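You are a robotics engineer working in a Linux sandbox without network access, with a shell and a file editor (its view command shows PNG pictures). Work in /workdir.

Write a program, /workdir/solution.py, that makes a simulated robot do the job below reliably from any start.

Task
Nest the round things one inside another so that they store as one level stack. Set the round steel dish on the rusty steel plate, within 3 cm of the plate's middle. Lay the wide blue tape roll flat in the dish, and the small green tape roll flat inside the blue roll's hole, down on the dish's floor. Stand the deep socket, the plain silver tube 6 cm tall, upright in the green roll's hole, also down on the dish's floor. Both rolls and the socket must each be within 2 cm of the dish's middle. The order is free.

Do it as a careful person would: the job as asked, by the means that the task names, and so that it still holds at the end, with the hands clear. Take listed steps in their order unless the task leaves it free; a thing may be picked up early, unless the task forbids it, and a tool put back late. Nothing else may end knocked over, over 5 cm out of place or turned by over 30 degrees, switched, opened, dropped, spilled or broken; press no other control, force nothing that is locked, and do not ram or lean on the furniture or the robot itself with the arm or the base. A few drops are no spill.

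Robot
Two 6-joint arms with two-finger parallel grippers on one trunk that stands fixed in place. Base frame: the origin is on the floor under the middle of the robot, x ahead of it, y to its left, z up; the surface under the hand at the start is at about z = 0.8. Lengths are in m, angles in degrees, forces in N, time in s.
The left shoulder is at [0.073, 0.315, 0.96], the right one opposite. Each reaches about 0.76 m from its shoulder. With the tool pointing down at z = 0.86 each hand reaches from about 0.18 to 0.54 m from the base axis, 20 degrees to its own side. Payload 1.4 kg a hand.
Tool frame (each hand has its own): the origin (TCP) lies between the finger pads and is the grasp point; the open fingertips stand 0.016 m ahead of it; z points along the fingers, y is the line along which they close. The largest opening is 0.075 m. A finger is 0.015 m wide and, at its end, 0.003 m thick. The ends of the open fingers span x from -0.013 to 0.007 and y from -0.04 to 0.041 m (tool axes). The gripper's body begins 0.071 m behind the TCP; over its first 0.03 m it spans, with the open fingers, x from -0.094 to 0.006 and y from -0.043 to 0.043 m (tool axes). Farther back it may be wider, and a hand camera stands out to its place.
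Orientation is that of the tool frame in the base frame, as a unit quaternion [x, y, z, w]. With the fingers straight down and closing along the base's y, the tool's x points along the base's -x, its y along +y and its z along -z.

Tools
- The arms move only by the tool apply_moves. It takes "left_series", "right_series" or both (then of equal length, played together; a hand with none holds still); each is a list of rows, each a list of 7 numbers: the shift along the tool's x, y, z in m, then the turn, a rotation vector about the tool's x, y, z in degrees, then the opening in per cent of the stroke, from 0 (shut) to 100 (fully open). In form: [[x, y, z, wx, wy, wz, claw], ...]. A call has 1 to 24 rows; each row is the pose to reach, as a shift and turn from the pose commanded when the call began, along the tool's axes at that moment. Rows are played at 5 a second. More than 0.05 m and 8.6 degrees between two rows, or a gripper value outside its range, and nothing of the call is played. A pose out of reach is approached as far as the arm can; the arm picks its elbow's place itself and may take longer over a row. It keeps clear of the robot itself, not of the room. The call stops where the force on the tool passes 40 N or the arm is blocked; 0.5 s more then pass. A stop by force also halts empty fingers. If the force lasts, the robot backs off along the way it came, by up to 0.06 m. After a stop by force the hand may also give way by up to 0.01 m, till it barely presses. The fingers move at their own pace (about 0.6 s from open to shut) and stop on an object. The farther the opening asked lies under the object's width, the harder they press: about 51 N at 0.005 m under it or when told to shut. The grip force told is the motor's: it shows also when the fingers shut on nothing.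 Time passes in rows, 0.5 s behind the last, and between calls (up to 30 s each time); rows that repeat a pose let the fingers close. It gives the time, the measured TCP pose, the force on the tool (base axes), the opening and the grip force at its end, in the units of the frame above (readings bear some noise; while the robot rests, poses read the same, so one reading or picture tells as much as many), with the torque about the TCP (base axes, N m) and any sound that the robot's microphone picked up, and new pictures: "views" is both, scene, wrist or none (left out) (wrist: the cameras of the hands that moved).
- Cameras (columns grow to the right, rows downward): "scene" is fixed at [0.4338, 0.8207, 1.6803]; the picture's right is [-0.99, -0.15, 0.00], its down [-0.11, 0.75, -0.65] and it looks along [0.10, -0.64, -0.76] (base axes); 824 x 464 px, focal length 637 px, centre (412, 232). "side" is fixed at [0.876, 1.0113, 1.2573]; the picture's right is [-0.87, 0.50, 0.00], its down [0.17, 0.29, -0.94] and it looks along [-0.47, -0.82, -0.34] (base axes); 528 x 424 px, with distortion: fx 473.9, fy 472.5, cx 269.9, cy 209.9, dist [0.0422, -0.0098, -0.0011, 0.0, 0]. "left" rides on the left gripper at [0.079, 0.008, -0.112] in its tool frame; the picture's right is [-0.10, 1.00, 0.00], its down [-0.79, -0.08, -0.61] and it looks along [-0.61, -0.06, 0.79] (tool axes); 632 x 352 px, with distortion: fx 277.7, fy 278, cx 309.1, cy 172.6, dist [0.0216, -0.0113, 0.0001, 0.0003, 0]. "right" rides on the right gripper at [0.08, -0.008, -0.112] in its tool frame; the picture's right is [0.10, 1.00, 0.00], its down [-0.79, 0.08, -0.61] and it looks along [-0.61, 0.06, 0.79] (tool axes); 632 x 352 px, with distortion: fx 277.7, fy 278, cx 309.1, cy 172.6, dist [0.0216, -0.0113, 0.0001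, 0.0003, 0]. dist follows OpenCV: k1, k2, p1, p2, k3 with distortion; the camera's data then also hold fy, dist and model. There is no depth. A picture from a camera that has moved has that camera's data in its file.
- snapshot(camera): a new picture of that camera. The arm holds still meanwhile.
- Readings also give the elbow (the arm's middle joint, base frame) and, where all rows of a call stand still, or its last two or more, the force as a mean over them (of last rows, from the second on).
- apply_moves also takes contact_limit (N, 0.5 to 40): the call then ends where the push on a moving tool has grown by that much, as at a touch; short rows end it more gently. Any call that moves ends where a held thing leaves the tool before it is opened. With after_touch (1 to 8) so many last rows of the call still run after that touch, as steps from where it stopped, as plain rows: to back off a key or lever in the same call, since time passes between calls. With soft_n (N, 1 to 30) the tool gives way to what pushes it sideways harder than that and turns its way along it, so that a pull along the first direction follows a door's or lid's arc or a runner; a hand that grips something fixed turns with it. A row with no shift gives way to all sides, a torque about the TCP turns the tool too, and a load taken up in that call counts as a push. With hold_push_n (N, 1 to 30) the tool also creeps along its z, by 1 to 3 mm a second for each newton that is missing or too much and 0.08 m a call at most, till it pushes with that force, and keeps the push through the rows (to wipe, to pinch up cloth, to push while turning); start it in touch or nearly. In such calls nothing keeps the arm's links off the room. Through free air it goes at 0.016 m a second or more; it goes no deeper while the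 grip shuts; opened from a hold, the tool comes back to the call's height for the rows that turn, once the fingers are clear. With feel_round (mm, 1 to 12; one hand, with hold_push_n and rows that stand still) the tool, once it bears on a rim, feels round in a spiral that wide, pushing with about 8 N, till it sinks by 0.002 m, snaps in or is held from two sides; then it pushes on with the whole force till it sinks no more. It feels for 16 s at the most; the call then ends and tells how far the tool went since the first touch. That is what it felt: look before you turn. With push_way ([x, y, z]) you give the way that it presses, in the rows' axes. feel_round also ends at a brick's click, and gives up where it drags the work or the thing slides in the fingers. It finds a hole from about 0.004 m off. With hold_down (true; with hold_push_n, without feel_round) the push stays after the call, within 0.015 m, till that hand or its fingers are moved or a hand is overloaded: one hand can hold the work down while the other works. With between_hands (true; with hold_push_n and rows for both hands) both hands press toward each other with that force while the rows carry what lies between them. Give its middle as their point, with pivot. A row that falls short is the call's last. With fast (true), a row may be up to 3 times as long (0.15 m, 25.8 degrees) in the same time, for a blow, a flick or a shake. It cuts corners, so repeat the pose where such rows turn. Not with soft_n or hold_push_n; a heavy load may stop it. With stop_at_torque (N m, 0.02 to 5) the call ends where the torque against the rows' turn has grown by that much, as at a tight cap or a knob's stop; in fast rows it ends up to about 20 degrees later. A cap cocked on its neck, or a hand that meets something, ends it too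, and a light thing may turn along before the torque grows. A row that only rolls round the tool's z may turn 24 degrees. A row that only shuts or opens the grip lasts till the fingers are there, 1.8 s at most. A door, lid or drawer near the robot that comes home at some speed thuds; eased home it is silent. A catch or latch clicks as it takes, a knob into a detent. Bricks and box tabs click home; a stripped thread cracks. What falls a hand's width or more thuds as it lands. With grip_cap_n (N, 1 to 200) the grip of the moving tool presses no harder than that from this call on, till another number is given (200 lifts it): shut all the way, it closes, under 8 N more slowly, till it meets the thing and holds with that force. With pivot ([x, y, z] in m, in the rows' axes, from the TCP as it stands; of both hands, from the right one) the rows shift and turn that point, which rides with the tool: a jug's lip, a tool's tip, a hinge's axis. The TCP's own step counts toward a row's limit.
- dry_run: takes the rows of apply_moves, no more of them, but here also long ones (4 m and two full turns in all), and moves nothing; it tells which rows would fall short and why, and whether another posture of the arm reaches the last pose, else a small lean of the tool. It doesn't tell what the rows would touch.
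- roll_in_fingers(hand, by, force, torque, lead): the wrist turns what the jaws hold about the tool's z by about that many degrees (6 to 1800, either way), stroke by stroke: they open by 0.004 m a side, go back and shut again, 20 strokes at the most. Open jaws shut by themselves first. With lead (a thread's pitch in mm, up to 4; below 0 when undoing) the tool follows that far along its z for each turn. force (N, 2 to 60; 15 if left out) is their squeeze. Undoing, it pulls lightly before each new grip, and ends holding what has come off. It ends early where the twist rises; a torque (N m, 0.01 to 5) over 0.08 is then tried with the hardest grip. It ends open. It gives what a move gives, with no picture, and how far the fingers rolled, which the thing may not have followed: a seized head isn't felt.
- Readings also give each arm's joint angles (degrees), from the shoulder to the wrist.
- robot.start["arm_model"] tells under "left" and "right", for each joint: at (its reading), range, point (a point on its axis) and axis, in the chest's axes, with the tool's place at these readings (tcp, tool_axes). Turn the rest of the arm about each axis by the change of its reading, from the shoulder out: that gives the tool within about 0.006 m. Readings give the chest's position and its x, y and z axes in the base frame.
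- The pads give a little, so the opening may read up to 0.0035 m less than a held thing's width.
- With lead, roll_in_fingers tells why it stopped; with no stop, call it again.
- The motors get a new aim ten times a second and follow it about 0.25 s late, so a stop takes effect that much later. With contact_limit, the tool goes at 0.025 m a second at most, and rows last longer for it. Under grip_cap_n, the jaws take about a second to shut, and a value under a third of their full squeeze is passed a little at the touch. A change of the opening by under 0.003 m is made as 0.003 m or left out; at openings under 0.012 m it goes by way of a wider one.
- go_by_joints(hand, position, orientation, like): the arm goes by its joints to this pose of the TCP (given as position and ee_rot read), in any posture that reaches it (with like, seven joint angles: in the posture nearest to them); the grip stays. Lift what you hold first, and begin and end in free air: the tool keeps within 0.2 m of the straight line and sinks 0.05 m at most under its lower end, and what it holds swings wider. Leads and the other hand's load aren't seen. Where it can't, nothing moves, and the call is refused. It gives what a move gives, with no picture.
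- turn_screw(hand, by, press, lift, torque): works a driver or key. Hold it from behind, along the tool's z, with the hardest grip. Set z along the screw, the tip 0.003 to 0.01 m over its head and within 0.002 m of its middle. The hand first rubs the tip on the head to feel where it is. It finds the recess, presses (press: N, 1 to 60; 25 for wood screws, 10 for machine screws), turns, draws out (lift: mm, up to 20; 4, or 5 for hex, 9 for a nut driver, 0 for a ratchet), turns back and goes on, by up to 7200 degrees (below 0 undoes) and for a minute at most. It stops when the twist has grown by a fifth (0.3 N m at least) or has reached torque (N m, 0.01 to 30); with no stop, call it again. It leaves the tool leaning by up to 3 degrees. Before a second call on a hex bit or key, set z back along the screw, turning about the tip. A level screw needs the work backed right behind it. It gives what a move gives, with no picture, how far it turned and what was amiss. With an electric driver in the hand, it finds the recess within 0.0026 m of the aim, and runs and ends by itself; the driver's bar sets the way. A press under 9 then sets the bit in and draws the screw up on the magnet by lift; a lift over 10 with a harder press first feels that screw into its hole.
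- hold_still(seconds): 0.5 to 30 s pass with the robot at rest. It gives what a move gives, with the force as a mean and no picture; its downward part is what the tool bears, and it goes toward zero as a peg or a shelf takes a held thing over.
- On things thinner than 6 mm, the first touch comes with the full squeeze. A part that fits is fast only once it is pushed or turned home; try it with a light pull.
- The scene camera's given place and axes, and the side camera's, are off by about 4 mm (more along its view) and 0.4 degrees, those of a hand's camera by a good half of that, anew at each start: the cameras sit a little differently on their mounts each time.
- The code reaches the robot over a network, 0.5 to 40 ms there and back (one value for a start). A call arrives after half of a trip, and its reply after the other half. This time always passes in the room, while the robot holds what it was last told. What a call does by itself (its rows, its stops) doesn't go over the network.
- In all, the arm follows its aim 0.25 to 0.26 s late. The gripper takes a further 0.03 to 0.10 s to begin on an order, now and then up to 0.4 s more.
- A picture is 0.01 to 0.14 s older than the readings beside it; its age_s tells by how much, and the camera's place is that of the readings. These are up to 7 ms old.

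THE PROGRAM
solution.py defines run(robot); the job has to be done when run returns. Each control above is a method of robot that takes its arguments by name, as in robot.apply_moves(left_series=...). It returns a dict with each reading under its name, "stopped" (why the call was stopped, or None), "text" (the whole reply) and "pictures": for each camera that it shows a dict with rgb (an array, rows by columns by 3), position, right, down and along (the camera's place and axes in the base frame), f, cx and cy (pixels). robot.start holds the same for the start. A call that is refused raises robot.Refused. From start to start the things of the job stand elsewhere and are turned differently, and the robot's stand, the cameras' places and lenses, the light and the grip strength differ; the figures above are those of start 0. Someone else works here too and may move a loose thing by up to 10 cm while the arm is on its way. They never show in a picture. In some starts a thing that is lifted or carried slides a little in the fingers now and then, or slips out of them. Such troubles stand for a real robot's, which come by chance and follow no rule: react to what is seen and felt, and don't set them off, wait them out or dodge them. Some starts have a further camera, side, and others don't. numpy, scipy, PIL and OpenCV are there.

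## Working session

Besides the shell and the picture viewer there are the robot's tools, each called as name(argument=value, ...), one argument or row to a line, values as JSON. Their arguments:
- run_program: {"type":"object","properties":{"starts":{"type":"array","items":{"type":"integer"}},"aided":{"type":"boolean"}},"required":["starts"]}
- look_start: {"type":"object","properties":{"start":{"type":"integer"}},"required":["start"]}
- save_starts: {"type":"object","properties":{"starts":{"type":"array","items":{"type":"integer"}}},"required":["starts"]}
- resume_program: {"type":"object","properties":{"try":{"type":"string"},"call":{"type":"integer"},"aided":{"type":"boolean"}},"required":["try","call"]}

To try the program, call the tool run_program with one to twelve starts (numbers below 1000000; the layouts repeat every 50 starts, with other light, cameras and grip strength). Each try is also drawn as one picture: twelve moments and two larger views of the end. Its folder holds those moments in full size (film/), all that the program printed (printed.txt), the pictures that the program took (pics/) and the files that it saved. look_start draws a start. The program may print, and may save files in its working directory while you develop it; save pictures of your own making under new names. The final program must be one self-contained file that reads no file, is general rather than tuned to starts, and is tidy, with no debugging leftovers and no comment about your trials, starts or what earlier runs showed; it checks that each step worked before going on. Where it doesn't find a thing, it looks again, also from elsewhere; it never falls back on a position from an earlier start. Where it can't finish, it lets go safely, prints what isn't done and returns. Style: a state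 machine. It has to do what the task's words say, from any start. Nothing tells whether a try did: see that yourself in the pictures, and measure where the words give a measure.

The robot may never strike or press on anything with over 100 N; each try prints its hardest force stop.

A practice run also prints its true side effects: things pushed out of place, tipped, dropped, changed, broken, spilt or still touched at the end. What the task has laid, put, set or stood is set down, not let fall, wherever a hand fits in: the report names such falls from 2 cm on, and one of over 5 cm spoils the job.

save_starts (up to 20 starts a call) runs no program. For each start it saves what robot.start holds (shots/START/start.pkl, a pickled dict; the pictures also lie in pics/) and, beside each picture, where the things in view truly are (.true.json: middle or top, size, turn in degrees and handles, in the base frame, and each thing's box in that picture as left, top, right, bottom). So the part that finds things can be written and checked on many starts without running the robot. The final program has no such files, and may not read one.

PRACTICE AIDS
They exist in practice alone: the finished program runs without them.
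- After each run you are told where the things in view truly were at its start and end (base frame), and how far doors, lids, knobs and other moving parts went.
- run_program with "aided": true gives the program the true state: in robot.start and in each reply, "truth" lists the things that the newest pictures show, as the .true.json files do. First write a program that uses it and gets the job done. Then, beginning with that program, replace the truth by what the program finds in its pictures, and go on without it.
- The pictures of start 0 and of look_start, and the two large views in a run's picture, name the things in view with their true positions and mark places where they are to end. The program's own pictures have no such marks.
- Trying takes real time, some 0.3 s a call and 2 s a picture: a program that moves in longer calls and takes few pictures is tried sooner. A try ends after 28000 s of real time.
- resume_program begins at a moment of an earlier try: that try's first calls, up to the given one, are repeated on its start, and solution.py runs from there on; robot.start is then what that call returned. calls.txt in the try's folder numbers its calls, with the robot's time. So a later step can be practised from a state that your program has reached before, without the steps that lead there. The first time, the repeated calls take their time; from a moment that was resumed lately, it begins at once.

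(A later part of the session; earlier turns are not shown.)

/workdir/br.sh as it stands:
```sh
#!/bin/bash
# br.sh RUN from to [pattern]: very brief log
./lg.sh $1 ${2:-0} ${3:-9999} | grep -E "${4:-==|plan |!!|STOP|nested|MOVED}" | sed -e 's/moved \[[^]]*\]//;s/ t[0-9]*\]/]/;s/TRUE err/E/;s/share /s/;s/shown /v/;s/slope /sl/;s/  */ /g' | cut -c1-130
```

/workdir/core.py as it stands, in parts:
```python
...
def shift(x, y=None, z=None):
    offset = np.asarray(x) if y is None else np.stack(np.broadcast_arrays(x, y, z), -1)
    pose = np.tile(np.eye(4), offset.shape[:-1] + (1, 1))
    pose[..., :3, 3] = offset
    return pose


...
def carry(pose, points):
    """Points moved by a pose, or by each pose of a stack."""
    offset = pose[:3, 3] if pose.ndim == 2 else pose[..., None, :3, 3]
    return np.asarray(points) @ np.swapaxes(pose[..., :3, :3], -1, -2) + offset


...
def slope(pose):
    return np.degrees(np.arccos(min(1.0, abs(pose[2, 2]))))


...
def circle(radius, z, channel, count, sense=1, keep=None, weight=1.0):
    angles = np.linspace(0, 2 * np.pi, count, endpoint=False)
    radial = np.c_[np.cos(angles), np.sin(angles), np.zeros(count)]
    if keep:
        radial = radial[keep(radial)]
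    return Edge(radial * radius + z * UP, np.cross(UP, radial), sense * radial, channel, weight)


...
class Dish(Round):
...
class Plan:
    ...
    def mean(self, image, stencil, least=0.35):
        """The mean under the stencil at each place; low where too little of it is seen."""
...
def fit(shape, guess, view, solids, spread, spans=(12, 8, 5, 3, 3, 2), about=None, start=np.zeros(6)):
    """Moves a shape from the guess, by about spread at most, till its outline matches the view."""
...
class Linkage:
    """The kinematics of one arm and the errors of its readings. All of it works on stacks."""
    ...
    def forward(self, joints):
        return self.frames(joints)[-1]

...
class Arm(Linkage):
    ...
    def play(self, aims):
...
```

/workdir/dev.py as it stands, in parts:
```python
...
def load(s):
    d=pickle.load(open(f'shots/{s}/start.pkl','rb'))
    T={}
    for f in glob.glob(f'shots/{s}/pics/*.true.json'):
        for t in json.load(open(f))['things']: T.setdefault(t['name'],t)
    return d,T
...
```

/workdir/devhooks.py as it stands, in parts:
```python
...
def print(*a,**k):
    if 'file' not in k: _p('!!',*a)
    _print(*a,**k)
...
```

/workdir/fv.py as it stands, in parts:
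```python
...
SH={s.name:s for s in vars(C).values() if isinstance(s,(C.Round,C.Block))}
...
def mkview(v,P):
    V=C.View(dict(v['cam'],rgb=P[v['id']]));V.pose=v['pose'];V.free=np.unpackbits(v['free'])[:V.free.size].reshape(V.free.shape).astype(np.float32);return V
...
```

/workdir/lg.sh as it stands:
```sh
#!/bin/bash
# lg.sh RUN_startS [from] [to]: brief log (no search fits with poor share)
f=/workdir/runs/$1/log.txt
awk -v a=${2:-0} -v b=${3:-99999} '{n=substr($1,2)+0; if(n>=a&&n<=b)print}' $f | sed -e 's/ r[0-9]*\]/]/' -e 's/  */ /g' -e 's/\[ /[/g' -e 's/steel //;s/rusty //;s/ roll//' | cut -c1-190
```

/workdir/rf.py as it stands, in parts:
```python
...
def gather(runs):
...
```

```bash
cd /workdir; ./br.sh 013_start0 | head -70; echo; ./br.sh 013_start24 | head -60
```

```text
[0] == SURVEY 
[35] == CHOOSE 
[35] == PLAN dish
[39] plan left cost 3.3 tilt 25 spot None q [4.3 40.8 83.8 31.5 92.5 -28.6]
[39] == GRASP dish
[50] == PLACE dish
[58] == SEEK dish
[60] == PLACE dish
[72] == CHECK dish
[74] nested ['dish']
[74] == CHOOSE dish
[74] == PLAN green
[76] == DRAG green
[84] MOVED green [755. 196. 809.] [726. 201. 809.] yaw -165.0 -165.0 tilt 0
[85] MOVED green [726. 201. 809.] [694. 207. 809.] yaw -165.0 -166.0 tilt 0
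[86] MOVED green [694. 207. 809.] [662. 212. 809.] yaw -166.0 -166.0 tilt 0
[87] == CHOOSE green
[87] == PLAN green
[89] plan left cost 6.8 tilt 40 spot None q [7.5 52.8 71.1 16.7 89.5 4.2]
[89] == GRASP green
[101] !! grasp: the green is not seen in the fingers
[101] == RECOVER green
[103] == PLACE green
[115] == CHECK green
[118] nested ['dish', 'green']
[118] == CHOOSE green
[118] == PLAN blue
[122] plan right cost 3.8 tilt 25 spot None q [-7.1 22. 116. 14.5 89.4 2.8]
[122] == GRASP blue
[133] == PLACE blue
[154] == CHECK blue
[157] nested ['dish', 'green', 'blue roll']
[157] == CHOOSE blue
[157] == PLAN socket
[162] plan left cost 11.5 tilt 82 spot [429.5 -250. ] q [17. 64. 34. 0.5 85. 1.8]
[162] == GRASP socket
[173] == PLACE socket
[184] == CHECK socket
[187] nested ['dish', 'green', 'blue roll']
[187] == CHOOSE socket
[187] == PLAN socket
[191] plan right cost 3.2 tilt 30 spot None q [7.2 9.3 129.8 7.8 89.2 1.4]
[191] == GRASP socket
[201] STOP stopped in row 7 (right hand): the held thing left the tool; the commanded pose is now the measured one
[201] !! grasp: the right arm stopped: stopped in row 7 (right hand): the held thing left the tool; the commanded pose is now the 
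[201] == RECOVER socket
[204] == CHECK socket
[213] nested ['dish', 'green', 'blue roll']
[213] == CHOOSE socket
[213] == PLAN socket
[216] plan right cost 3.2 tilt 30 spot None q [6.4 10.5 128.6 8.5 88.6 1.5]
[216] == GRASP socket
[227] == PLACE socket
[240] == CHECK socket
[243] nested ['dish', 'green', 'blue roll', 'socket']
[243] == CHOOSE socket
[243] == FINISH socket
[245] !! All four things are nested on the plate.

[0] == SURVEY 
[33] == CHOOSE 
[33] == PLAN dish
[42] plan left cost 3.0 tilt 22 spot None q [8.9 36.1 90.8 32.6 98.7 -23.1]
[42] == GRASP dish
[51] == PLACE dish
[59] == SEEK dish
[61] == PLACE dish
[72] == CHECK dish
[74] nested ['dish']
[74] == CHOOSE dish
[74] == PLAN green
[76] == DRAG green
[81] MOVED green [747. 195. 809.] [708. 203. 809.] yaw -14.0 -16.0 tilt 0
[82] MOVED green [708. 203. 809.] [663. 210. 809.] yaw -16.0 -15.0 tilt 0
[83] MOVED green [663. 210. 809.] [619. 217. 809.] yaw -15.0 -15.0 tilt 0
[84] == CHOOSE green
[84] == PLAN green
[86] plan left cost 6.2 tilt 35 spot None q [8.8 49.2 75.2 20.5 91.6 4.9]
[86] == GRASP green
[97] == PLACE green
[111] == CHECK green
[114] nested ['dish', 'green']
[114] == CHOOSE green
[114] == PLAN blue
[118] plan right cost 2.7 tilt 10 spot None q [-5.1 28.6 103. 34.1 88. 3.4]
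[118] == GRASP blue
[126] == PLACE blue
[137] == CHECK blue
[139] nested ['dish', 'green', 'blue roll']
[139] == CHOOSE blue
[139] == PLAN socket
[143] plan left cost 12.0 tilt 82 spot [460.5 100. ] q [17.9 62.6 36.2 -1.4 87.5 1.4]
[143] == GRASP socket
[156] == PLACE socket
[167] == CHECK socket
[173] nested ['dish', 'green', 'blue roll']
[173] == CHOOSE socket
[173] == PLAN socket
[177] plan right cost 2.6 tilt 25 spot None q [45.5 52.1 60.5 37. 88.6 3.4]
[177] == GRASP socket
[192] == PLACE socket
[203] STOP stopped in row 1 (right hand): the force on the tool passed its limit at 40 N (the readings are from after the stop); t
[203] !! place: the right arm stopped: stopped in row 1 (right hand): the force on the tool passed its limit at 40 N (the readings
[203] == RECOVER socket
[206] == PLACE socket
[220] == CHECK socket
[227] nested ['dish', 'green', 'socket']
[227] == CHOOSE socket
[227] == PLAN blue
[229] plan right cost 2.0 tilt 15 spot None q [29. 36.7 83.4 39.9 85.5 -3.3]
[229] == GRASP blue
[238] !! grasp: the fingers do not get round the blue
[238] == RECOVER blue
[241] == CHECK blue
[245] nested ['dish', 'green', 'blue roll', 'socket']
[245] == CHOOSE blue
[245] == FINISH blue
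[246] !! All four things are nested on the plate.
```

```bash
cd /workdir && ./br.sh 013_start5 | head -120
```

```text
[0] == SURVEY 
[38] == CHOOSE 
[38] == PLAN dish
[46] plan left cost 3.1 tilt 22 spot None q [-11.7 23.3 112.1 28. 81.8 21.2]
[46] == GRASP dish
[59] == PLACE dish
[68] == SEEK dish
[70] == PLACE dish
[81] == CHECK dish
[83] nested ['dish']
[83] == CHOOSE dish
[83] == PLAN green
[85] == DRAG green
[85] !! drag: no grasp fits the green where it is
[85] == RECOVER green
[87] == CHOOSE green
[87] == PLAN green
[97] == DRAG green
[105] MOVED green [762. 118. 809.] [718. 129. 809.] yaw -134.0 -134.0 tilt 0
[106] MOVED green [718. 129. 809.] [676. 139. 809.] yaw -134.0 -135.0 tilt 0
[107] MOVED green [676. 139. 809.] [632. 150. 809.] yaw -135.0 -135.0 tilt 0
[108] == CHOOSE green
[108] == PLAN green
[109] MOVED green [628. 151. 809.] [599. 144. 809.] yaw -135.0 -123.0 tilt 0
[110] MOVED green [599. 144. 809.] [575. 127. 809.] yaw -123.0 -116.0 tilt 0
[114] plan left cost 6.5 tilt 35 spot None q [19. 48.5 77.3 22.6 91.2 -1.6]
[114] == GRASP green
[121] == PLACE green
[132] == CHECK green
[134] nested ['dish', 'green']
[134] == CHOOSE green
[134] == PLAN blue
[138] plan right cost 3.0 tilt 15 spot None q [8.9 40.7 84.2 40.7 87.1 -2.9]
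[138] == GRASP blue
[147] == PLACE blue
[159] == CHECK blue
[167] nested []
[167] == CHOOSE blue
[167] == PLAN dish
[171] plan right cost 3.5 tilt 22 spot None q [38.6 37. 90.3 34.6 100. -24.7]
[171] == GRASP dish
[177] MOVED blue [503. -89. 839.] [486. -88. 856.] yaw -138.0 -136.0 tilt 6
[177] MOVED green [505. -93. 836.] [487. -92. 853.] yaw -134.0 -133.0 tilt 6
[180] == PLACE dish
[188] == SEEK dish
[189] MOVED blue [496. -84. 884.] [520. -216. 938.] yaw -134.0 -159.0 tilt 1
[189] MOVED green [497. -89. 881.] [519. -221. 935.] yaw -131.0 -155.0 tilt 1
[190] == PLACE dish
[191] MOVED blue [520. -216. 938.] [496. -92. 883.] yaw -159.0 -135.0 tilt 1
[191] MOVED green [519. -221. 935.] [498. -96. 880.] yaw -155.0 -131.0 tilt 1
[195] MOVED blue [498. -91. 873.] [498. -90. 845.] yaw -135.0 -134.0 tilt 1
[195] MOVED green [499. -95. 870.] [499. -94. 842.] yaw -131.0 -131.0 tilt 1
[200] == CHECK dish
[202] nested ['dish']
[202] == CHOOSE dish
[202] == PLAN green
[204] plan right cost 2.4 tilt 20 spot None q [23.7 42.4 76.7 41.4 88.2 4.6]
[204] == GRASP green
[213] !! grasp: the fingers do not get round the green
[213] == RECOVER green
[216] == CHECK green
[218] nested ['dish', 'green']
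[218] == CHOOSE green
[218] == PLAN blue
[220] plan right cost 2.2 tilt 20 spot None q [29.6 42.3 75.6 42.6 87.2 -0.6]
[220] == GRASP blue
[228] == PLACE blue
[242] == CHECK blue
[250] nested []
[250] == CHOOSE blue
[250] == PLAN dish
[254] plan right cost 3.9 tilt 22 spot None q [11.4 39.9 83.3 40.5 77.9 20.1]
[254] == GRASP dish
[260] MOVED blue [504. -88. 839.] [498. -96. 860.] yaw -138.0 -140.0 tilt 7
[260] MOVED green [504. -95. 836.] [497. -103. 858.] yaw -135.0 -136.0 tilt 7
[263] == PLACE dish
[270] == SEEK dish
[271] MOVED blue [500. -88. 880.] [421. 24. 943.] yaw -149.0 -129.0 tilt 0
[271] MOVED green [499. -94. 877.] [422. 17. 940.] yaw -146.0 -126.0 tilt 0
[272] == PLACE dish
[273] MOVED blue [421. 24. 943.] [498. -84. 882.] yaw -129.0 -149.0 tilt 1
[273] MOVED green [422. 17. 940.] [497. -90. 879.] yaw -126.0 -146.0 tilt 1
[277] MOVED blue [499. -84. 869.] [500. -83. 845.] yaw -149.0 -149.0 tilt 1
[277] MOVED green [498. -90. 866.] [499. -90. 842.] yaw -146.0 -146.0 tilt 1
[282] == CHECK dish
[285] nested ['dish']
[285] == CHOOSE dish
[285] == PLAN green
[287] plan right cost 2.3 tilt 20 spot None q [24.4 42.8 75.9 41.8 88.3 2.2]
[287] == GRASP green
[300] !! grasp: the fingers do not get round the green
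[300] == RECOVER green
[303] == CHECK green
[311] nested []
[311] == CHOOSE green
[311] == PLAN dish
[315] plan right cost 3.7 tilt 22 spot None q [13.7 35.2 90.7 35.5 83.2 32.1]
[315] == GRASP dish
[322] MOVED blue [511. -82. 839.] [499. -93. 857.] yaw -155.0 -156.0 tilt 6
[322] MOVED green [507. -87. 836.] [495. -98. 855.] yaw -153.0 -154.0 tilt 6
[325] == PLACE dish
[331] == SEEK dish
[332] MOVED blue [506. -88. 880.] [424. 24. 939.] yaw -154.0 -134.0 tilt 1
[332] MOVED green [502. -93. 878.] [422. 19. 936.] yaw -153.0 -133.0 tilt 1
[333] == PLACE dish
[334] MOVED blue [424. 24. 939.] [508. -83. 880.] yaw -134.0 -154.0 tilt 1
[334] MOVED green [422. 19. 936.] [504. -88. 877.] yaw -133.0 -152.0 tilt 1
[338] MOVED blue [508. -83. 869.] [511. -83. 844.] yaw -154.0 -154.0 tilt 0
[338] MOVED green [505. -88. 866.] [507. -87. 841.] yaw -153.0 -153.0 tilt 0
[343] == CHECK dish
[346] nested ['dish']
[346] == CHOOSE dish
[346] == PLAN green
[348] plan right cost 2.4 tilt 20 spot None q [24.2 44.8 72.4 43.4 88.2 2.1]
[348] == GRASP green
[357] !! grasp: the fingers do not get round the green
[357] == RECOVER green
[360] == CHECK green
[362] nested ['dish', 'green']
[362] == CHOOSE green
```

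```bash
cd /workdir && ./br.sh 013_start5 97 112 . | head -40; echo; ./br.sh 013_start5 159 168 . | cut -c1-110 | awk 'NR<45'; cat fv.py; cat zs.py
```

```text
[97] fit green [97] at [762.2 110.5 797.6] sl0.0 s0.96 v1.00 E [0.2 -7.5 -1.9] 0
[97] == DRAG green
[100] travel left [762. 113.8 861.3] tilt 62 dq [-0. -0.5 -1.3 0. -0.1 -0.1]
[101] fit green [101] at [762.7 110.1 797.7] sl0.3 s0.93 v1.00 E [0.8 -7.9 -1.8] 0
[103] settled [758.1 114.6 830.7] err [-0.2 0.2 -1.2 -0.3 -0.2 0.1]
[105] MOVED green [762. 118. 809.] [718. 129. 809.] yaw -134.0 -134.0 tilt 0
[106] MOVED green [718. 129. 809.] [676. 139. 809.] yaw -134.0 -135.0 tilt 0
[107] MOVED green [676. 139. 809.] [632. 150. 809.] yaw -135.0 -135.0 tilt 0
[108] == CHOOSE green
[108] == PLAN green
[109] MOVED green [628. 151. 809.] [599. 144. 809.] yaw -135.0 -123.0 tilt 0
[110] MOVED green [599. 144. 809.] [575. 127. 809.] yaw -123.0 -116.0 tilt 0
[111] travel left [578.6 149.8 884. ] tilt 29 dq [0. 0.6 0. 0.2 -0.3 -0.2]
[112] fit green [112] at [618.2 150.6 797.7] sl0.3 s0.04 v1.00 E [43.3 23.6 -1.8] 0
[112] fit green [112] at [573.4 124.4 799.2] sl0.1 s0.95 v1.00 E [-1.6 -2.6 -0.3] 0
[112] fit green [112] at [541.7 83.8 800. ] sl0.0 s0.19 v0.31 E [-33.3 -43.2 0.5] 0

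[159] == CHECK blue
[160] travel right [468.3 -97.3 927.4] tilt 20 dq [0.1 -0.3 0.8 0. 0. -0.2]
[161] fit dish [161] at [502.7 -89. 807.7] sl1.6 s0.76 v0.80 E [1.1 1.4 -4.3] 0
[161] fit dish [161] at [502.9 -89.3 805.4] sl2.2 s0.83 v0.80 E [1.4 1.2 -6.6] 0
[161] seat green [161] at [508.1 -89.2 819.7] sl2.1 s0.65 v0.92 E [6.3 5.1 -5.8] 0
[161] seat blue [161] at [508.9 -83.9 819.7] sl2.0 s0.46 v1.00 E [8.2 5.5 -5.8] 0
[161] fit plate [161] at [502.2 -86.9 803. ] sl1.3 s0.82 v0.25 E [1.3 0.2 3. ] 0
[161] fit green [161] at [504.7 -91.8 824.9] sl1.4 s0.98 v0.88 E [2.8 2.4 -0.6] 0
[161] fit blue [161] at [502.6 -87.8 826.9] sl0.2 s0.93 v1.00 E [1.6 1.2 1.4] 0
[161] fit dish [161] at [502.7 -89.4 804.9] sl2.5 s0.82 v0.81 E [1.4 1.2 -7.1] 0
[161] seat green [161] at [507.9 -88.8 819.1] sl2.4 s0.58 v0.78 E [6.2 5.5 -6.4] 0
[161] seat blue [161] at [509.3 -82.8 819.2] sl2.4 s0.55 v0.90 E [8.7 6.6 -6.3] 0
[161] fit plate [161] at [502.2 -86.9 803. ] sl1.3 s0.82 v0.25 E [1.3 0.2 3. ] 0
[163] travel right [475. -86.5 930.4] tilt 10 dq [0.2 0.3 -0.6 0. 0.2 0.2]
[164] fit dish [164] at [503.6 -92.4 805.5] sl2.4 s0.75 v0.87 E [2.2 -1.8 -6.5] 0
[164] fit dish [164] at [503.5 -92.6 805.9] sl2.6 s0.78 v0.86 E [2.1 -1.9 -6.2] 0
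[164] seat green [164] at [508.6 -94.3 820.1] sl2.6 s0.66 v0.75 E [6.9 0.1 -5.4] 0
[164] seat blue [164] at [509.5 -88.2 820.2] sl2.5 s0.57 v1.00 E [8.8 1.3 -5.3] 0
[164] fit plate [164] at [502. -84.5 803. ] sl1.3 s0.81 v0.12 E [1. 2.6 3. ] 0
[164] fit green [164] at [503.4 -94.1 826.5] sl1.3 s0.99 v0.88 E [1.5 0.1 1. ] 0
[164] fit blue [164] at [502.5 -89. 826.8] sl0.2 s0.95 v0.96 E [1.5 0. 1.3] 0
[164] fit dish [164] at [503.4 -92.7 806. ] sl2.7 s0.81 v0.86 E [2.1 -1.9 -6. ] 0
[164] seat green [164] at [508.4 -94.3 820.3] sl2.7 s0.65 v0.71 E [6.7 0.1 -5.2] 0
[164] seat blue [164] at [509.4 -88.2 820.3] sl2.7 s0.60 v0.95 E [8.8 1.3 -5.2] 0
[164] fit plate [164] at [502.2 -84.7 803.3] sl1.3 s0.88 v0.12 E [1.3 2.4 3.3] 0
[166] travel right [493.2 -108.1 931.7] tilt 10 dq [-0.1 0.1 -0.1 -0.2 -0. 0.1]
[167] fit dish [167] at [502.6 -90. 804.8] sl2.8 s0.81 v0.78 E [1.1 0.9 -7.2] 0
[167] fit dish [167] at [501.4 -88.5 803.9] sl3.5 s0.90 v0.80 E [-0.6 2.8 -8.1] 0
[167] seat green [167] at [503.9 -87. 818.2] sl3.4 s0.71 v0.85 E [1.9 7.5 -7.3] 0
[167] seat blue [167] at [503.1 -80.6 818.1] sl3.3 s0.56 v0.92 E [2.1 9.1 -7.4] 0
[167] fit plate [167] at [501.9 -84.7 801.8] sl1.4 s0.83 v0.31 E [1. 2.4 1.8] 0
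[167] fit green [167] at [503.9 -93.1 826.9] sl1.9 s1.00 v0.82 E [1.8 1.1 1.4] 0
[167] fit blue [167] at [502.9 -87.9 826.7] sl0.8 s0.94 v1.00 E [1.8 1.2 1.2] 0
[167] fit dish [167] at [502. -88.7 804.1] sl3.8 s0.91 v0.80 E [-0.4 2.6 -7.9] 0
[167] seat green [167] at [504.3 -87.6 818.8] sl3.8 s0.71 v0.88 E [2.2 7. -6.7] 0
[167] seat blue [167] at [503. -81.1 818.6] sl3.7 s0.56 v0.88 E [1.8 8.7 -6.9] 0
[167] fit plate [167] at [501.9 -84.6 801.4] sl1.4 s0.85 v0.30 E [1. 2.5 1.4] 0
[167] nested []
[167] == CHOOSE blue
[167] == PLAN dish
[168] travel right [446.7 -110.1 935.2] tilt 20 dq [-0.1 0.1 -0.3 0.1 -0.3 -0.3]
"""fv.py run id,id,... : draw logged fits on their pictures"""
from dev import *
import core as C,sys
SH={s.name:s for s in vars(C).values() if isinstance(s,(C.Round,C.Block))}
def loadfits(run):
    F,P=pickle.load(open(run+'/fits.pkl','rb'));return F,{k[0]:cv2.imdecode(v,1) for k,v in P.items()}
def mkview(v,P):
    V=C.View(dict(v['cam'],rgb=P[v['id']]));V.pose=v['pose'];V.free=np.unpackbits(v['free'])[:V.free.size].reshape(V.free.shape).astype(np.float32);return V
def draw(im,V,sh,pose,col,sc,sol=()):
    for e in sh.outline(C.carry(C.inverse(pose),V.eye)):
        if not len(e.points): continue
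        p=C.carry(pose,e.points);k=V.sees(p,sol)&V.sees(p,[(sh,pose)],-.001)
        for u in V.project(p[k]): cv2.circle(im,tuple((((u+.5)*sc-.5)*16).astype(int)),14,col,-1,cv2.LINE_AA,4)
def base(V,sc): return cv2.resize(np.ascontiguousarray((255*(V.picture['rgb'][...,::-1]/255.)**.8).astype(np.uint8)),None,fx=sc,fy=sc,interpolation=cv2.INTER_CUBIC)
if __name__=='__main__':
    run=glob.glob(f'runs/{sys.argv[1]}*')[0] if not os.path.isdir('runs/'+sys.argv[1]) else 'runs/'+sys.argv[1]
    F,P=loadfits(run);ids=[int(x) for x in sys.argv[2].split(',')];sc=float(sys.argv[3]) if len(sys.argv)>3 else 1.25;ims=[]
    for i in ids:
        im=None
        for f in F:
            for v in f['views']:
                if v['id']!=i: continue
                V=mkview(v,P);im=base(V,sc) if im is None else im
                draw(im,V,SH[f['name']],f['pose'],(0,255,0) if f['share']>.7 else (0,0,255),sc,[(SH[n],p) for n,p in f['solids']])
        ims.append(im if im is not None else np.zeros((9,9,3),np.uint8))
    mont(ims,'v/a.png',2,1,ids)
"""zs.py name run:id,id: zoom on the true thing, with the outline and the found edges"""
from fv import *
items=[a.split(':') for a in sys.argv[2:]];name=sys.argv[1];ims=[];cache={}
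for run,ids in items:
    F,P=loadfits('runs/'+run)
    for i in map(int,ids.split(',')):
        fs=[f for f in F if f['views'][0]['id']==i and name in f['name']]
        if not fs: continue
        t=fs[0]['truth'];f=max(fs,key=lambda f:f['share']-(np.linalg.norm(f['pose'][:2,3]-t['centre'][:2])>.012 if t else 0))
        V=mkview(f['views'][0],P);sh=SH[f['name']];c=V.project(C.carry(f['pose'],[0,0,sh.height*.9])[None])[0]
        sc=int(os.environ.get('SC',5));im=base(V,sc);sol=[(SH[n],p) for n,p in f['solids']];pose=f['pose']
        for e in sh.outline(C.carry(C.inverse(pose),V.eye)):
            k=V.sees(C.carry(pose,e.points),sol)&V.sees(C.carry(pose,e.points),[(sh,pose)],-.001)
            if not k.any(): continue
            px,ah,ou=(V.project(C.carry(pose,e.points[k]+1e-4*w)) for w in (0,e.along[k],e.outward[k]))
            n=C.unit(ah-px)[:,::-1]*[1,-1];n*=np.where(((ou-px)*n).sum(1)<0,-1,1)[:,None]
            o,ok=C.find_edges(V,px,n,e.channel,2)
            for u,oo,kk in zip(px,o,ok): cv2.circle(im,tuple((((u+.5)*sc-.5)*16).astype(int)),16,(0,255,0) if kk and abs(oo)<1.3 else (0,0,255),-1,cv2.LINE_AA,4)
        im=cv2.getRectSubPix(im,(270,300),tuple(c*sc));cv2.putText(im,'%d %.2f'%(i,f['share']),(4,18),0,.6,(0,255,255),2);ims.append(im)
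mont(ims,'v/a.png',5)
```

```bash
cd /workdir && python3 fv.py 013_start5 161,167 1.4
```

```text
(no output)
```

View /workdir/v/a.png

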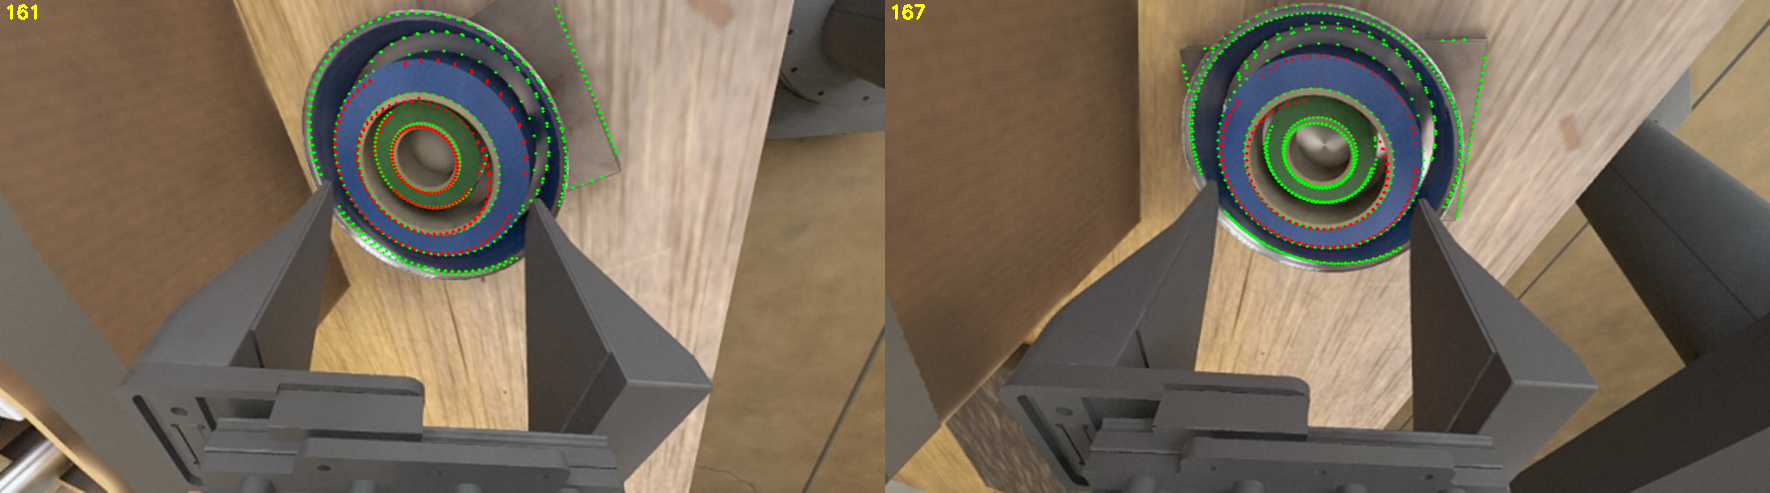

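```bash
cd /workdir && cat rf.py; python3 - <<'E'
import pickle,numpy as np,core as C
np.set_printoptions(precision=1,suppress=True,linewidth=200)
P,_=pickle.load(open('runs/013_start5/play.pkl','rb'))
L=C.Linkage('left')
for p in P:
    if 100<=p['n']<=111:
        print(p['n'],len(p['aims']),'tcp',L.forward(p['q1'])[:3,3]*1000,'aim',L.forward(p['aims'][-1])[:3,3]*1000,'q1',p['q1'],'sag',p['sag'])
E
grep -E "cal " runs/013_start5/log.txt; sed -n 104,112p runs/013_start5/calls.txt | cut -c1-200
```

```text
"""rf.py run...: redo logged fits, list share of true and false ones"""
from fv import *
def gather(runs):
    out=[]
    for run in runs:
        F,P=loadfits('runs/'+run);seen=set()
        for f in F:
            v=f['views'][0];key=(v['id'],f['name'],*np.round(f['guess'][:3,3]/.01))
            if f['kind']=='wide' or not f['truth'] or key in seen or v['cam']['f']>400: continue
            seen.add(key);out.append((run,f,P))
    return out
def evaluate(items,show=0):
    res={};cache={}
    for run,f,P in items:
        v=f['views'][0]
        if (run,v['id']) not in cache: cache={(run,v['id']):mkview(v,P)}
        sh=SH[f['name']];r=C.fit(sh,f['guess'],cache[run,v['id']],[(SH[n],p) for n,p in f['solids']],f['spread'])
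        e=(C.carry(r.pose,[0,0,sh.height/2])-f['truth']['centre'])*1000
        if r.shown>.2: res.setdefault(f['name'],[]).append((np.linalg.norm(e),r.share,run,v['id'],f['kind']))
    for n,R in res.items():
        t=sorted([r for r in R if r[0]<8],key=lambda r:r[1]);fa=sorted([r for r in R if r[0]>15],key=lambda r:-r[1])
        print('%-12s n%d low'%(n,len(t)),' '.join('%.2f'%r[1] for r in t[:7]),'mean %.3f err %.2f'%(np.mean([r[1] for r in t]),np.sqrt(np.mean([r[0]**2 for r in t]))),'| false n%d'%len(fa),' '.join('%.2f'%r[1] for r in fa[:5]),*([[r[2:] for r in t[:show]],[r[2:] for r in fa[:show]]] if show else []))
if __name__=='__main__': evaluate(gather(sys.argv[1:]),3)
101 6 tcp [766.2 116.1 811.4] aim [763.5 114.6 801.7] q1 [  14.2   79.7   37.8    8.1   73.8 -101.9] sag [-0.1  0.2  0.5 -0.1  0.2  0. ]
102 4 tcp [768.8 115.7 818.9] aim [772.4 112.5 834.8] q1 [  14.2   79.2   38.     7.1   73.8 -101.4] sag [-0.1 -0.   0.1 -0.1  0.2  0. ]
103 4 tcp [773.7 113.9 813.3] aim [770.6 112.8 803.5] q1 [  14.2   82.    34.3    7.1   73.8 -101.9] sag [-0.1  0.1 -0.3 -0.1  0.2 -0.1]
104 9 tcp [723.9 126.  810.3] aim [720.7 125.7 806.4] q1 [  14.2   65.6   69.9  -12.7   73.8 -101.8] sag [-0.1 -0.3  1.  -0.4  0.2  0. ]
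105 9 tcp [682.  139.5 809.8] aim [675.6 143.3 801.9] q1 [  14.    57.1   87.4  -21.    73.7 -101.7] sag [-0.1  0.3 -0.2  1.5  0.2  0.1]
106 9 tcp [636.6 150.9 809.4] aim [628.1 154.9 797.7] q1 [  14.    49.9  103.2  -29.3   73.7 -101.6] sag [-0.   0.3  0.   1.9  0.2  0.1]
107 6 tcp [631.8 152.9 823.2] aim [636.2 152.8 834.2] q1 [  13.9   46.1  101.9  -20.1   73.7 -101.9] sag [-0.   0.5  0.1  2.2  0.2  0.1]
108 20 tcp [618.3 173.3 832.1] aim [606.2 175.5 813. ] q1 [ 12.1  43.6  90.4   0.5  76.9 -46.6] sag [-0.   0.2  0.1  0.8  0.2  0.1]
109 20 tcp [572.  161.4 828.5] aim [572.6 163.1 825.9] q1 [10.6 45.3 80.4 22.6 78.6 12.2] sag [ 0.1  0.3  0.6  1.3 -0.3  0.1]
110 20 tcp [581.9 150.8 875.3] aim [581.8 153.4 874.8] q1 [ 8.8 46.1 69.1 40.6 80.9 70.3] sag [ 0.  -0.   0.4  0.3 -0.3 -0. ]
[23 t44 r34] cal right views 8 bias [-0.  -0.2  0.2 -0.9  1.5 -2.9] mount [ 0.2 -0.1 -0.3] edge 329
[38 t78 r55] cal left views 6 bias [ 0.  -0.1 -0.  -3.6 -1.8  0.9] mount [-1.4 -5.  -0.9] edge 329
104 213.0 s apply_moves
105 215.3 s apply_moves
106 217.6 s apply_moves
107 219.9 s apply_moves
108 221.7 s apply_moves
109 226.2 s apply_moves
110 230.7 s apply_moves
111 235.2 s apply_moves
112 235.2 s snapshot
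```

```bash
cd /workdir && ./br.sh 013_start24 186 228 . | cut -c1-100 | grep -v plate | head -75
```

```text
[187] settled [467.4 102.7 842.2] err [0.8 -1. 0.6 -0.4 0. -0.5]
[188] grip 0.0 width 0.024
[191] settled [467.4 102.7 887.2] err [2. 2.8 4.9 0.6 -0.6 -0.1]
[192] hand socket [192] at [474.3 110.6 854.7] sl0.8 s0.77 v0.62 E [10.2 8.2 3.7] 1
[192] wide socket [192] at [470.7 106.4 856.2] sl0.2 s0.79 v0.59 E [6.7 4.5 5.2] 1
[192] == PLACE socket
[193] travel right [482.9 -111.2 908.1] tilt 26 dq [-0.1 -0.4 1.3 -0.6 0.1 0.2]
[194] settled [486.3 -109.1 911.4] err [-0.7 -1.2 1.1 -0. -0.1 -0.2]
[195] hand socket [195] at [490.7 -108.5 875. ] sl0.5 s0.77 v0.60 E [8.5 1.8 -2. ] 1
[195] wide socket [195] at [486.2 -110.5 876.5] sl0.7 s0.86 v0.59 E [4.3 -0.1 -0.5] 1
[195] fit dish [195] at [494.7 -105.1 812.6] sl0.3 s1.00 v0.56 E [2.9 -0.1 0.6] 0
[195] seat green [195] at [494.4 -106.3 826.6] sl0.4 s1.00 v0.61 E [2.4 -0.3 1.1] 0
[195] seat blue [195] at [494. -110.4 826.7] sl0.4 s0.99 v0.76 E [2. -0.4 1.2] 0
[196] settled [493.7 -106.5 892.5] err [-1.3 -0.2 -1.4 -0.3 0.1 0.2]
[197] hand socket [197] at [493. -106.8 855.4] sl0.4 s0.84 v0.59 E [4.1 0.4 -0.6] 1
[197] fit dish [197] at [494.5 -104.3 812.5] sl0.6 s1.00 v0.58 E [2.8 0.6 0.5] 0
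[197] seat green [197] at [494.2 -105.5 826.6] sl0.6 s1.00 v0.60 E [2.3 0.5 1.1] 0
[197] seat blue [197] at [494. -109.5 826.6] sl0.6 s0.99 v0.72 E [2.1 0.4 1.1] 0
[198] settled [493.5 -105.7 887.2] err [-0.4 -0.2 -0.2 0.4 0.3 -0.1]
[199] settled [493.5 -105.7 867.2] err [-0.5 0.1 1.6 0. 0.1 -0.4]
[201] hand socket [201] at [494.1 -105.5 825.8] sl0.5 s0.83 v0.50 E [2.9 2.6 -0.2] 2
[203] STOP stopped in row 1 (right hand): the force on the tool passed its limit at 40 N (the readin
[203] !! place: the right arm stopped: stopped in row 1 (right hand): the force on the tool passed i
[203] == RECOVER socket
[204] grip 0.04 width 0.04
[206] == PLACE socket
[207] travel right [493.9 -106.1 906.8] tilt 26 dq [-0. 0.2 -0.2 0.2 0. -0. ]
[207] settled [493.7 -105.9 907.2] err [0.2 -0.3 -0.3 -0.1 0.1 -0. ]
[208] hand socket [208] at [494. -106.1 870. ] sl0.7 s0.08 v1.00 E [2.2 0.6 44. ] 0
[208] wide socket [208] at [480.6 -103.9 848.7] sl29.2 s0.80 v1.00 E [3.2 3.1 18.9] 0
[208] fit dish [208] at [493.7 -102.9 812.6] sl0.7 s1.00 v0.51 E [2. 2. 0.6] 0
[208] seat green [208] at [493.3 -101.3 826.6] sl0.7 s0.95 v0.33 E [1.4 1.7 1.1] 0
[208] seat blue [208] at [493.1 -108.2 826.7] sl0.7 s1.00 v0.75 E [1.2 1.7 1.2] 0
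[209] settled [476.6 -103.4 913.8] err [-0.5 -0.6 -1.2 -0.2 0.4 0.2]
[210] hand socket [210] at [493.5 -105.9 854.7] sl3.0 s0.12 v0.96 E [1.2 2.6 28.6] 0
[210] wide socket [210] at [486.9 -107.6 828.6] sl10.5 s0.94 v0.82 E [0.1 0.9 2.1] 0
[210] fit dish [210] at [493.7 -101.9 813.3] sl0.6 s1.00 v0.57 E [1.8 2.9 1.3] 0
[210] seat green [210] at [493.3 -100.4 827. ] sl0.6 s1.00 v0.37 E [1.4 2.5 1.5] 0
[210] seat blue [210] at [492.8 -107.5 827.1] sl0.8 s1.00 v0.73 E [0.9 2.4 1.6] 0
[214] settled [468. -101.5 933.2] err [-0.2 0.3 -1.7 0.2 -0.3 -0. ]
[215] settled [468. -101.5 913.2] err [-0.6 0.1 0.3 -0.2 0.2 0.1]
[217] hand socket [217] at [492.9 -99. 825.6] sl0.5 s0.57 v0.81 E [0.9 7.7 -0.4] 0
[217] wide socket [217] at [475.5 -94.9 804.3] sl10.3 s0.55 v0.71 E [-11.5 10.1 -22.2] 0
[219] grip 0.04 width 0.04
[220] == CHECK socket
[221] travel right [466.5 -112.8 930.8] tilt 10 dq [-0. 0.5 -0.6 0.6 0. 0. ]
[222] fit dish [222] at [496.6 -101.3 808.3] sl0.8 s0.84 v0.78 E [4.6 3.4 -3.7] 0
[222] fit dish [222] at [497.2 -100.9 807.2] sl1.4 s0.84 v0.77 E [5.1 3.6 -4.8] 0
[222] seat green [222] at [498.5 -101.8 821.4] sl1.4 s0.64 v0.62 E [6.5 1. -4.1] 0
[222] seat blue [222] at [497. -107.1 821.4] sl1.7 s0.60 v0.94 E [5. 2.5 -4.1] 0
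[222] seat socket [222] at [499.4 -104.6 821.4] sl1.5 s0.95 v0.91 E [7.3 1.6 -4.6] 0
[222] fit green [222] at [497.1 -101.9 823.6] sl1.6 s0.79 v0.65 E [5. 0.8 -1.9] 0
[222] fit blue [222] at [495.6 -109.8 826.3] sl1.3 s0.91 v0.92 E [3.5 -0.1 0.8] 0
[222] fit dish [222] at [497.4 -100.7 807. ] sl1.8 s0.92 v0.77 E [5.2 3.6 -5. ] 0
[222] seat green [222] at [498.6 -101.5 821.1] sl1.8 s0.91 v0.50 E [6.5 1.2 -4.4] 0
[222] seat blue [222] at [497.3 -106.7 820.9] sl2.0 s0.55 v0.93 E [5.2 2.9 -4.6] 0
[222] seat socket [222] at [500. -104.2 821. ] sl1.8 s0.95 v0.91 E [7.8 1.9 -5. ] 0
[223] travel right [464.1 -103.1 929.3] tilt 10 dq [-0.1 -0.2 0.8 -0.5 -0.1 -0.3]
[224] fit dish [224] at [497.5 -102.4 806.1] sl1.9 s0.87 v0.81 E [5.4 1.9 -5.9] 0
[224] fit dish [224] at [497.4 -102.4 806.1] sl2.0 s0.87 v0.81 E [5.4 1.9 -5.9] 0
[224] seat green [224] at [498.1 -103.2 820.2] sl1.9 s0.78 v0.49 E [6.1 -0.5 -5.3] 0
[224] seat blue [224] at [498.1 -108. 820. ] sl2.1 s0.51 v0.89 E [6.1 1.6 -5.5] 0
[224] seat socket [224] at [500.8 -107.1 820.2] sl1.8 s0.92 v0.91 E [8.7 -1. -5.9] 0
[224] fit blue [224] at [494. -109.7 827.1] sl1.0 s0.96 v0.88 E [2. 0.1 1.6] 0
[224] fit dish [224] at [497.4 -102.4 806.1] sl1.9 s0.89 v0.81 E [5.4 1.9 -6. ] 0
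[224] seat green [224] at [498. -102.8 820.2] sl1.9 s0.81 v0.48 E [6. -0.1 -5.3] 0
[224] seat blue [224] at [498. -108. 820.1] sl2.1 s0.50 v0.88 E [6. 1.6 -5.4] 0
[224] seat socket [224] at [500.8 -107.2 820.1] sl1.7 s0.92 v0.91 E [8.7 -1.1 -5.9] 0
[226] travel right [483.1 -121.9 933.9] tilt 10 dq [0. -0. -0. -0. 0. 0.1]
[227] fit dish [227] at [497.5 -101.2 804.4] sl1.7 s0.91 v0.77 E [5.6 3.2 -7.6] 0
[227] fit dish [227] at [497.5 -101.2 803.8] sl1.6 s0.91 v0.77 E [5.6 3.2 -8.2] 0
[227] seat green [227] at [494.6 -95.5 817.9] sl1.6 s0.56 v0.44 E [2.6 7.2 -7.6] 0
[227] seat blue [227] at [498.5 -102.9 817.8] sl1.6 s0.34 v1.00 E [6.5 6.7 -7.8] 0
[227] seat socket [227] at [495.8 -98.9 817.9] sl1.6 s0.96 v0.94 E [3.9 7.3 -8.1] 0
[227] fit green [227] at [495.7 -96.8 818.8] sl1.6 s0.65 v0.60 E [3.7 6. -6.7] 0
```

```bash
cd /workdir && cat > rf2.py <<'E'
"""rf2.py: dish fits from a rested guess, variants"""
from rf import *
import dataclasses
runs=[os.path.basename(r) for r in sorted(glob.glob('runs/01[1-9]_*'))]
items=[it for it in gather(runs) if it[1]['kind']=='fit' and it[1]['name']=='steel dish' and np.linalg.norm(it[1]['guess'][:2,3]-it[1]['truth']['centre'][:2])<.02 and it[1]['truth']['centre'][2]<.84]
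views={}
for run,f,P in items: views.setdefault((run,f['views'][0]['id']),(mkview(f['views'][0],P),f))
print(len(views))
SL=np.diag([.03,.03,1e-5,.01,.01,10])
def go(name,outline,two):
    C.Dish.outline=outline;E=[];S=[]
    for key,(V,f) in views.items():
        t=np.array(f['truth']['centre']);g=C.shift(*f['guess'][:2,3],t[2]-.021);sol=[(SH[n],p) for n,p in f['solids']]
        if two: r=C.fit(C.DISH,C.fit(C.DISH,g,V,sol,SL,two[0]).pose,V,sol,C.RESTING,two[1])
        else: r=C.fit(C.DISH,g,V,sol,C.RESTING)
        if r.shown>.25: E.append(np.r_[(C.carry(r.pose,[0,0,.021])-t)*1000,C.slope(r.pose)]);S.append(r.share)
    E=np.array(E);print(name,'n',len(E),'rms',np.sqrt((E**2).mean(0)).round(2),'z',np.percentile(E[:,2],[0,2,10,50,90,100]).round(1),'share',np.percentile(S,[0,2,10,50]).round(2))
old=C.Dish.outline
go('old',old,None);go('old2',old,((12,8,5),(3,3,2)))
for ri,dz in ((.071,0),(.0705,-.001),(.0715,0)):
    new=lambda s,eye:old(s,eye)+[C.circle(ri,s.height+dz,'any',96,weight=.3)]
    go('ring %g'%ri,new,None);go('ring2 %g'%ri,new,((12,8,5),(3,3,2)))
E
python3 rf2.py
```

```text
213
old n 213 rms [2.22 2.24 1.96 0.7 ] z [-6.9 -4.4 -2.8  0.5  2.4  4.8] share [0.72 0.75 0.86 0.96]
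old2 n 213 rms [2.14 2.21 1.1  0.54] z [-1.8 -0.8 -0.5  0.6  1.8  3.7] share [0.69 0.75 0.86 0.97]
ring 0.071 n 213 rms [2.23 2.08 1.88 0.74] z [-4.7 -3.7 -2.7  0.5  2.4  5.1] share [0.5  0.55 0.73 0.87]
ring2 0.071 n 213 rms [2.07 2.18 0.89 0.56] z [-3.1 -1.5 -0.9  0.2  1.1  3.2] share [0.54 0.62 0.73 0.87]
ring 0.0705 n 213 rms [2.06 1.98 1.58 0.71] z [-3.5 -2.3 -1.   0.3  2.6  5.8] share [0.44 0.58 0.75 0.88]
ring2 0.0705 n 213 rms [1.99 2.05 0.96 0.59] z [-1.5 -1.2 -0.7  0.2  1.5  3.7] share [0.33 0.59 0.75 0.88]
ring 0.0715 n 213 rms [2.29 2.14 1.93 0.72] z [-5.1 -4.2 -2.5  0.5  2.5  4.8] share [0.42 0.57 0.7  0.86]
ring2 0.0715 n 213 rms [2.16 2.28 0.88 0.58] z [-1.9 -1.6 -0.9  0.3  1.2  3. ] share [0.47 0.57 0.69 0.85]
```

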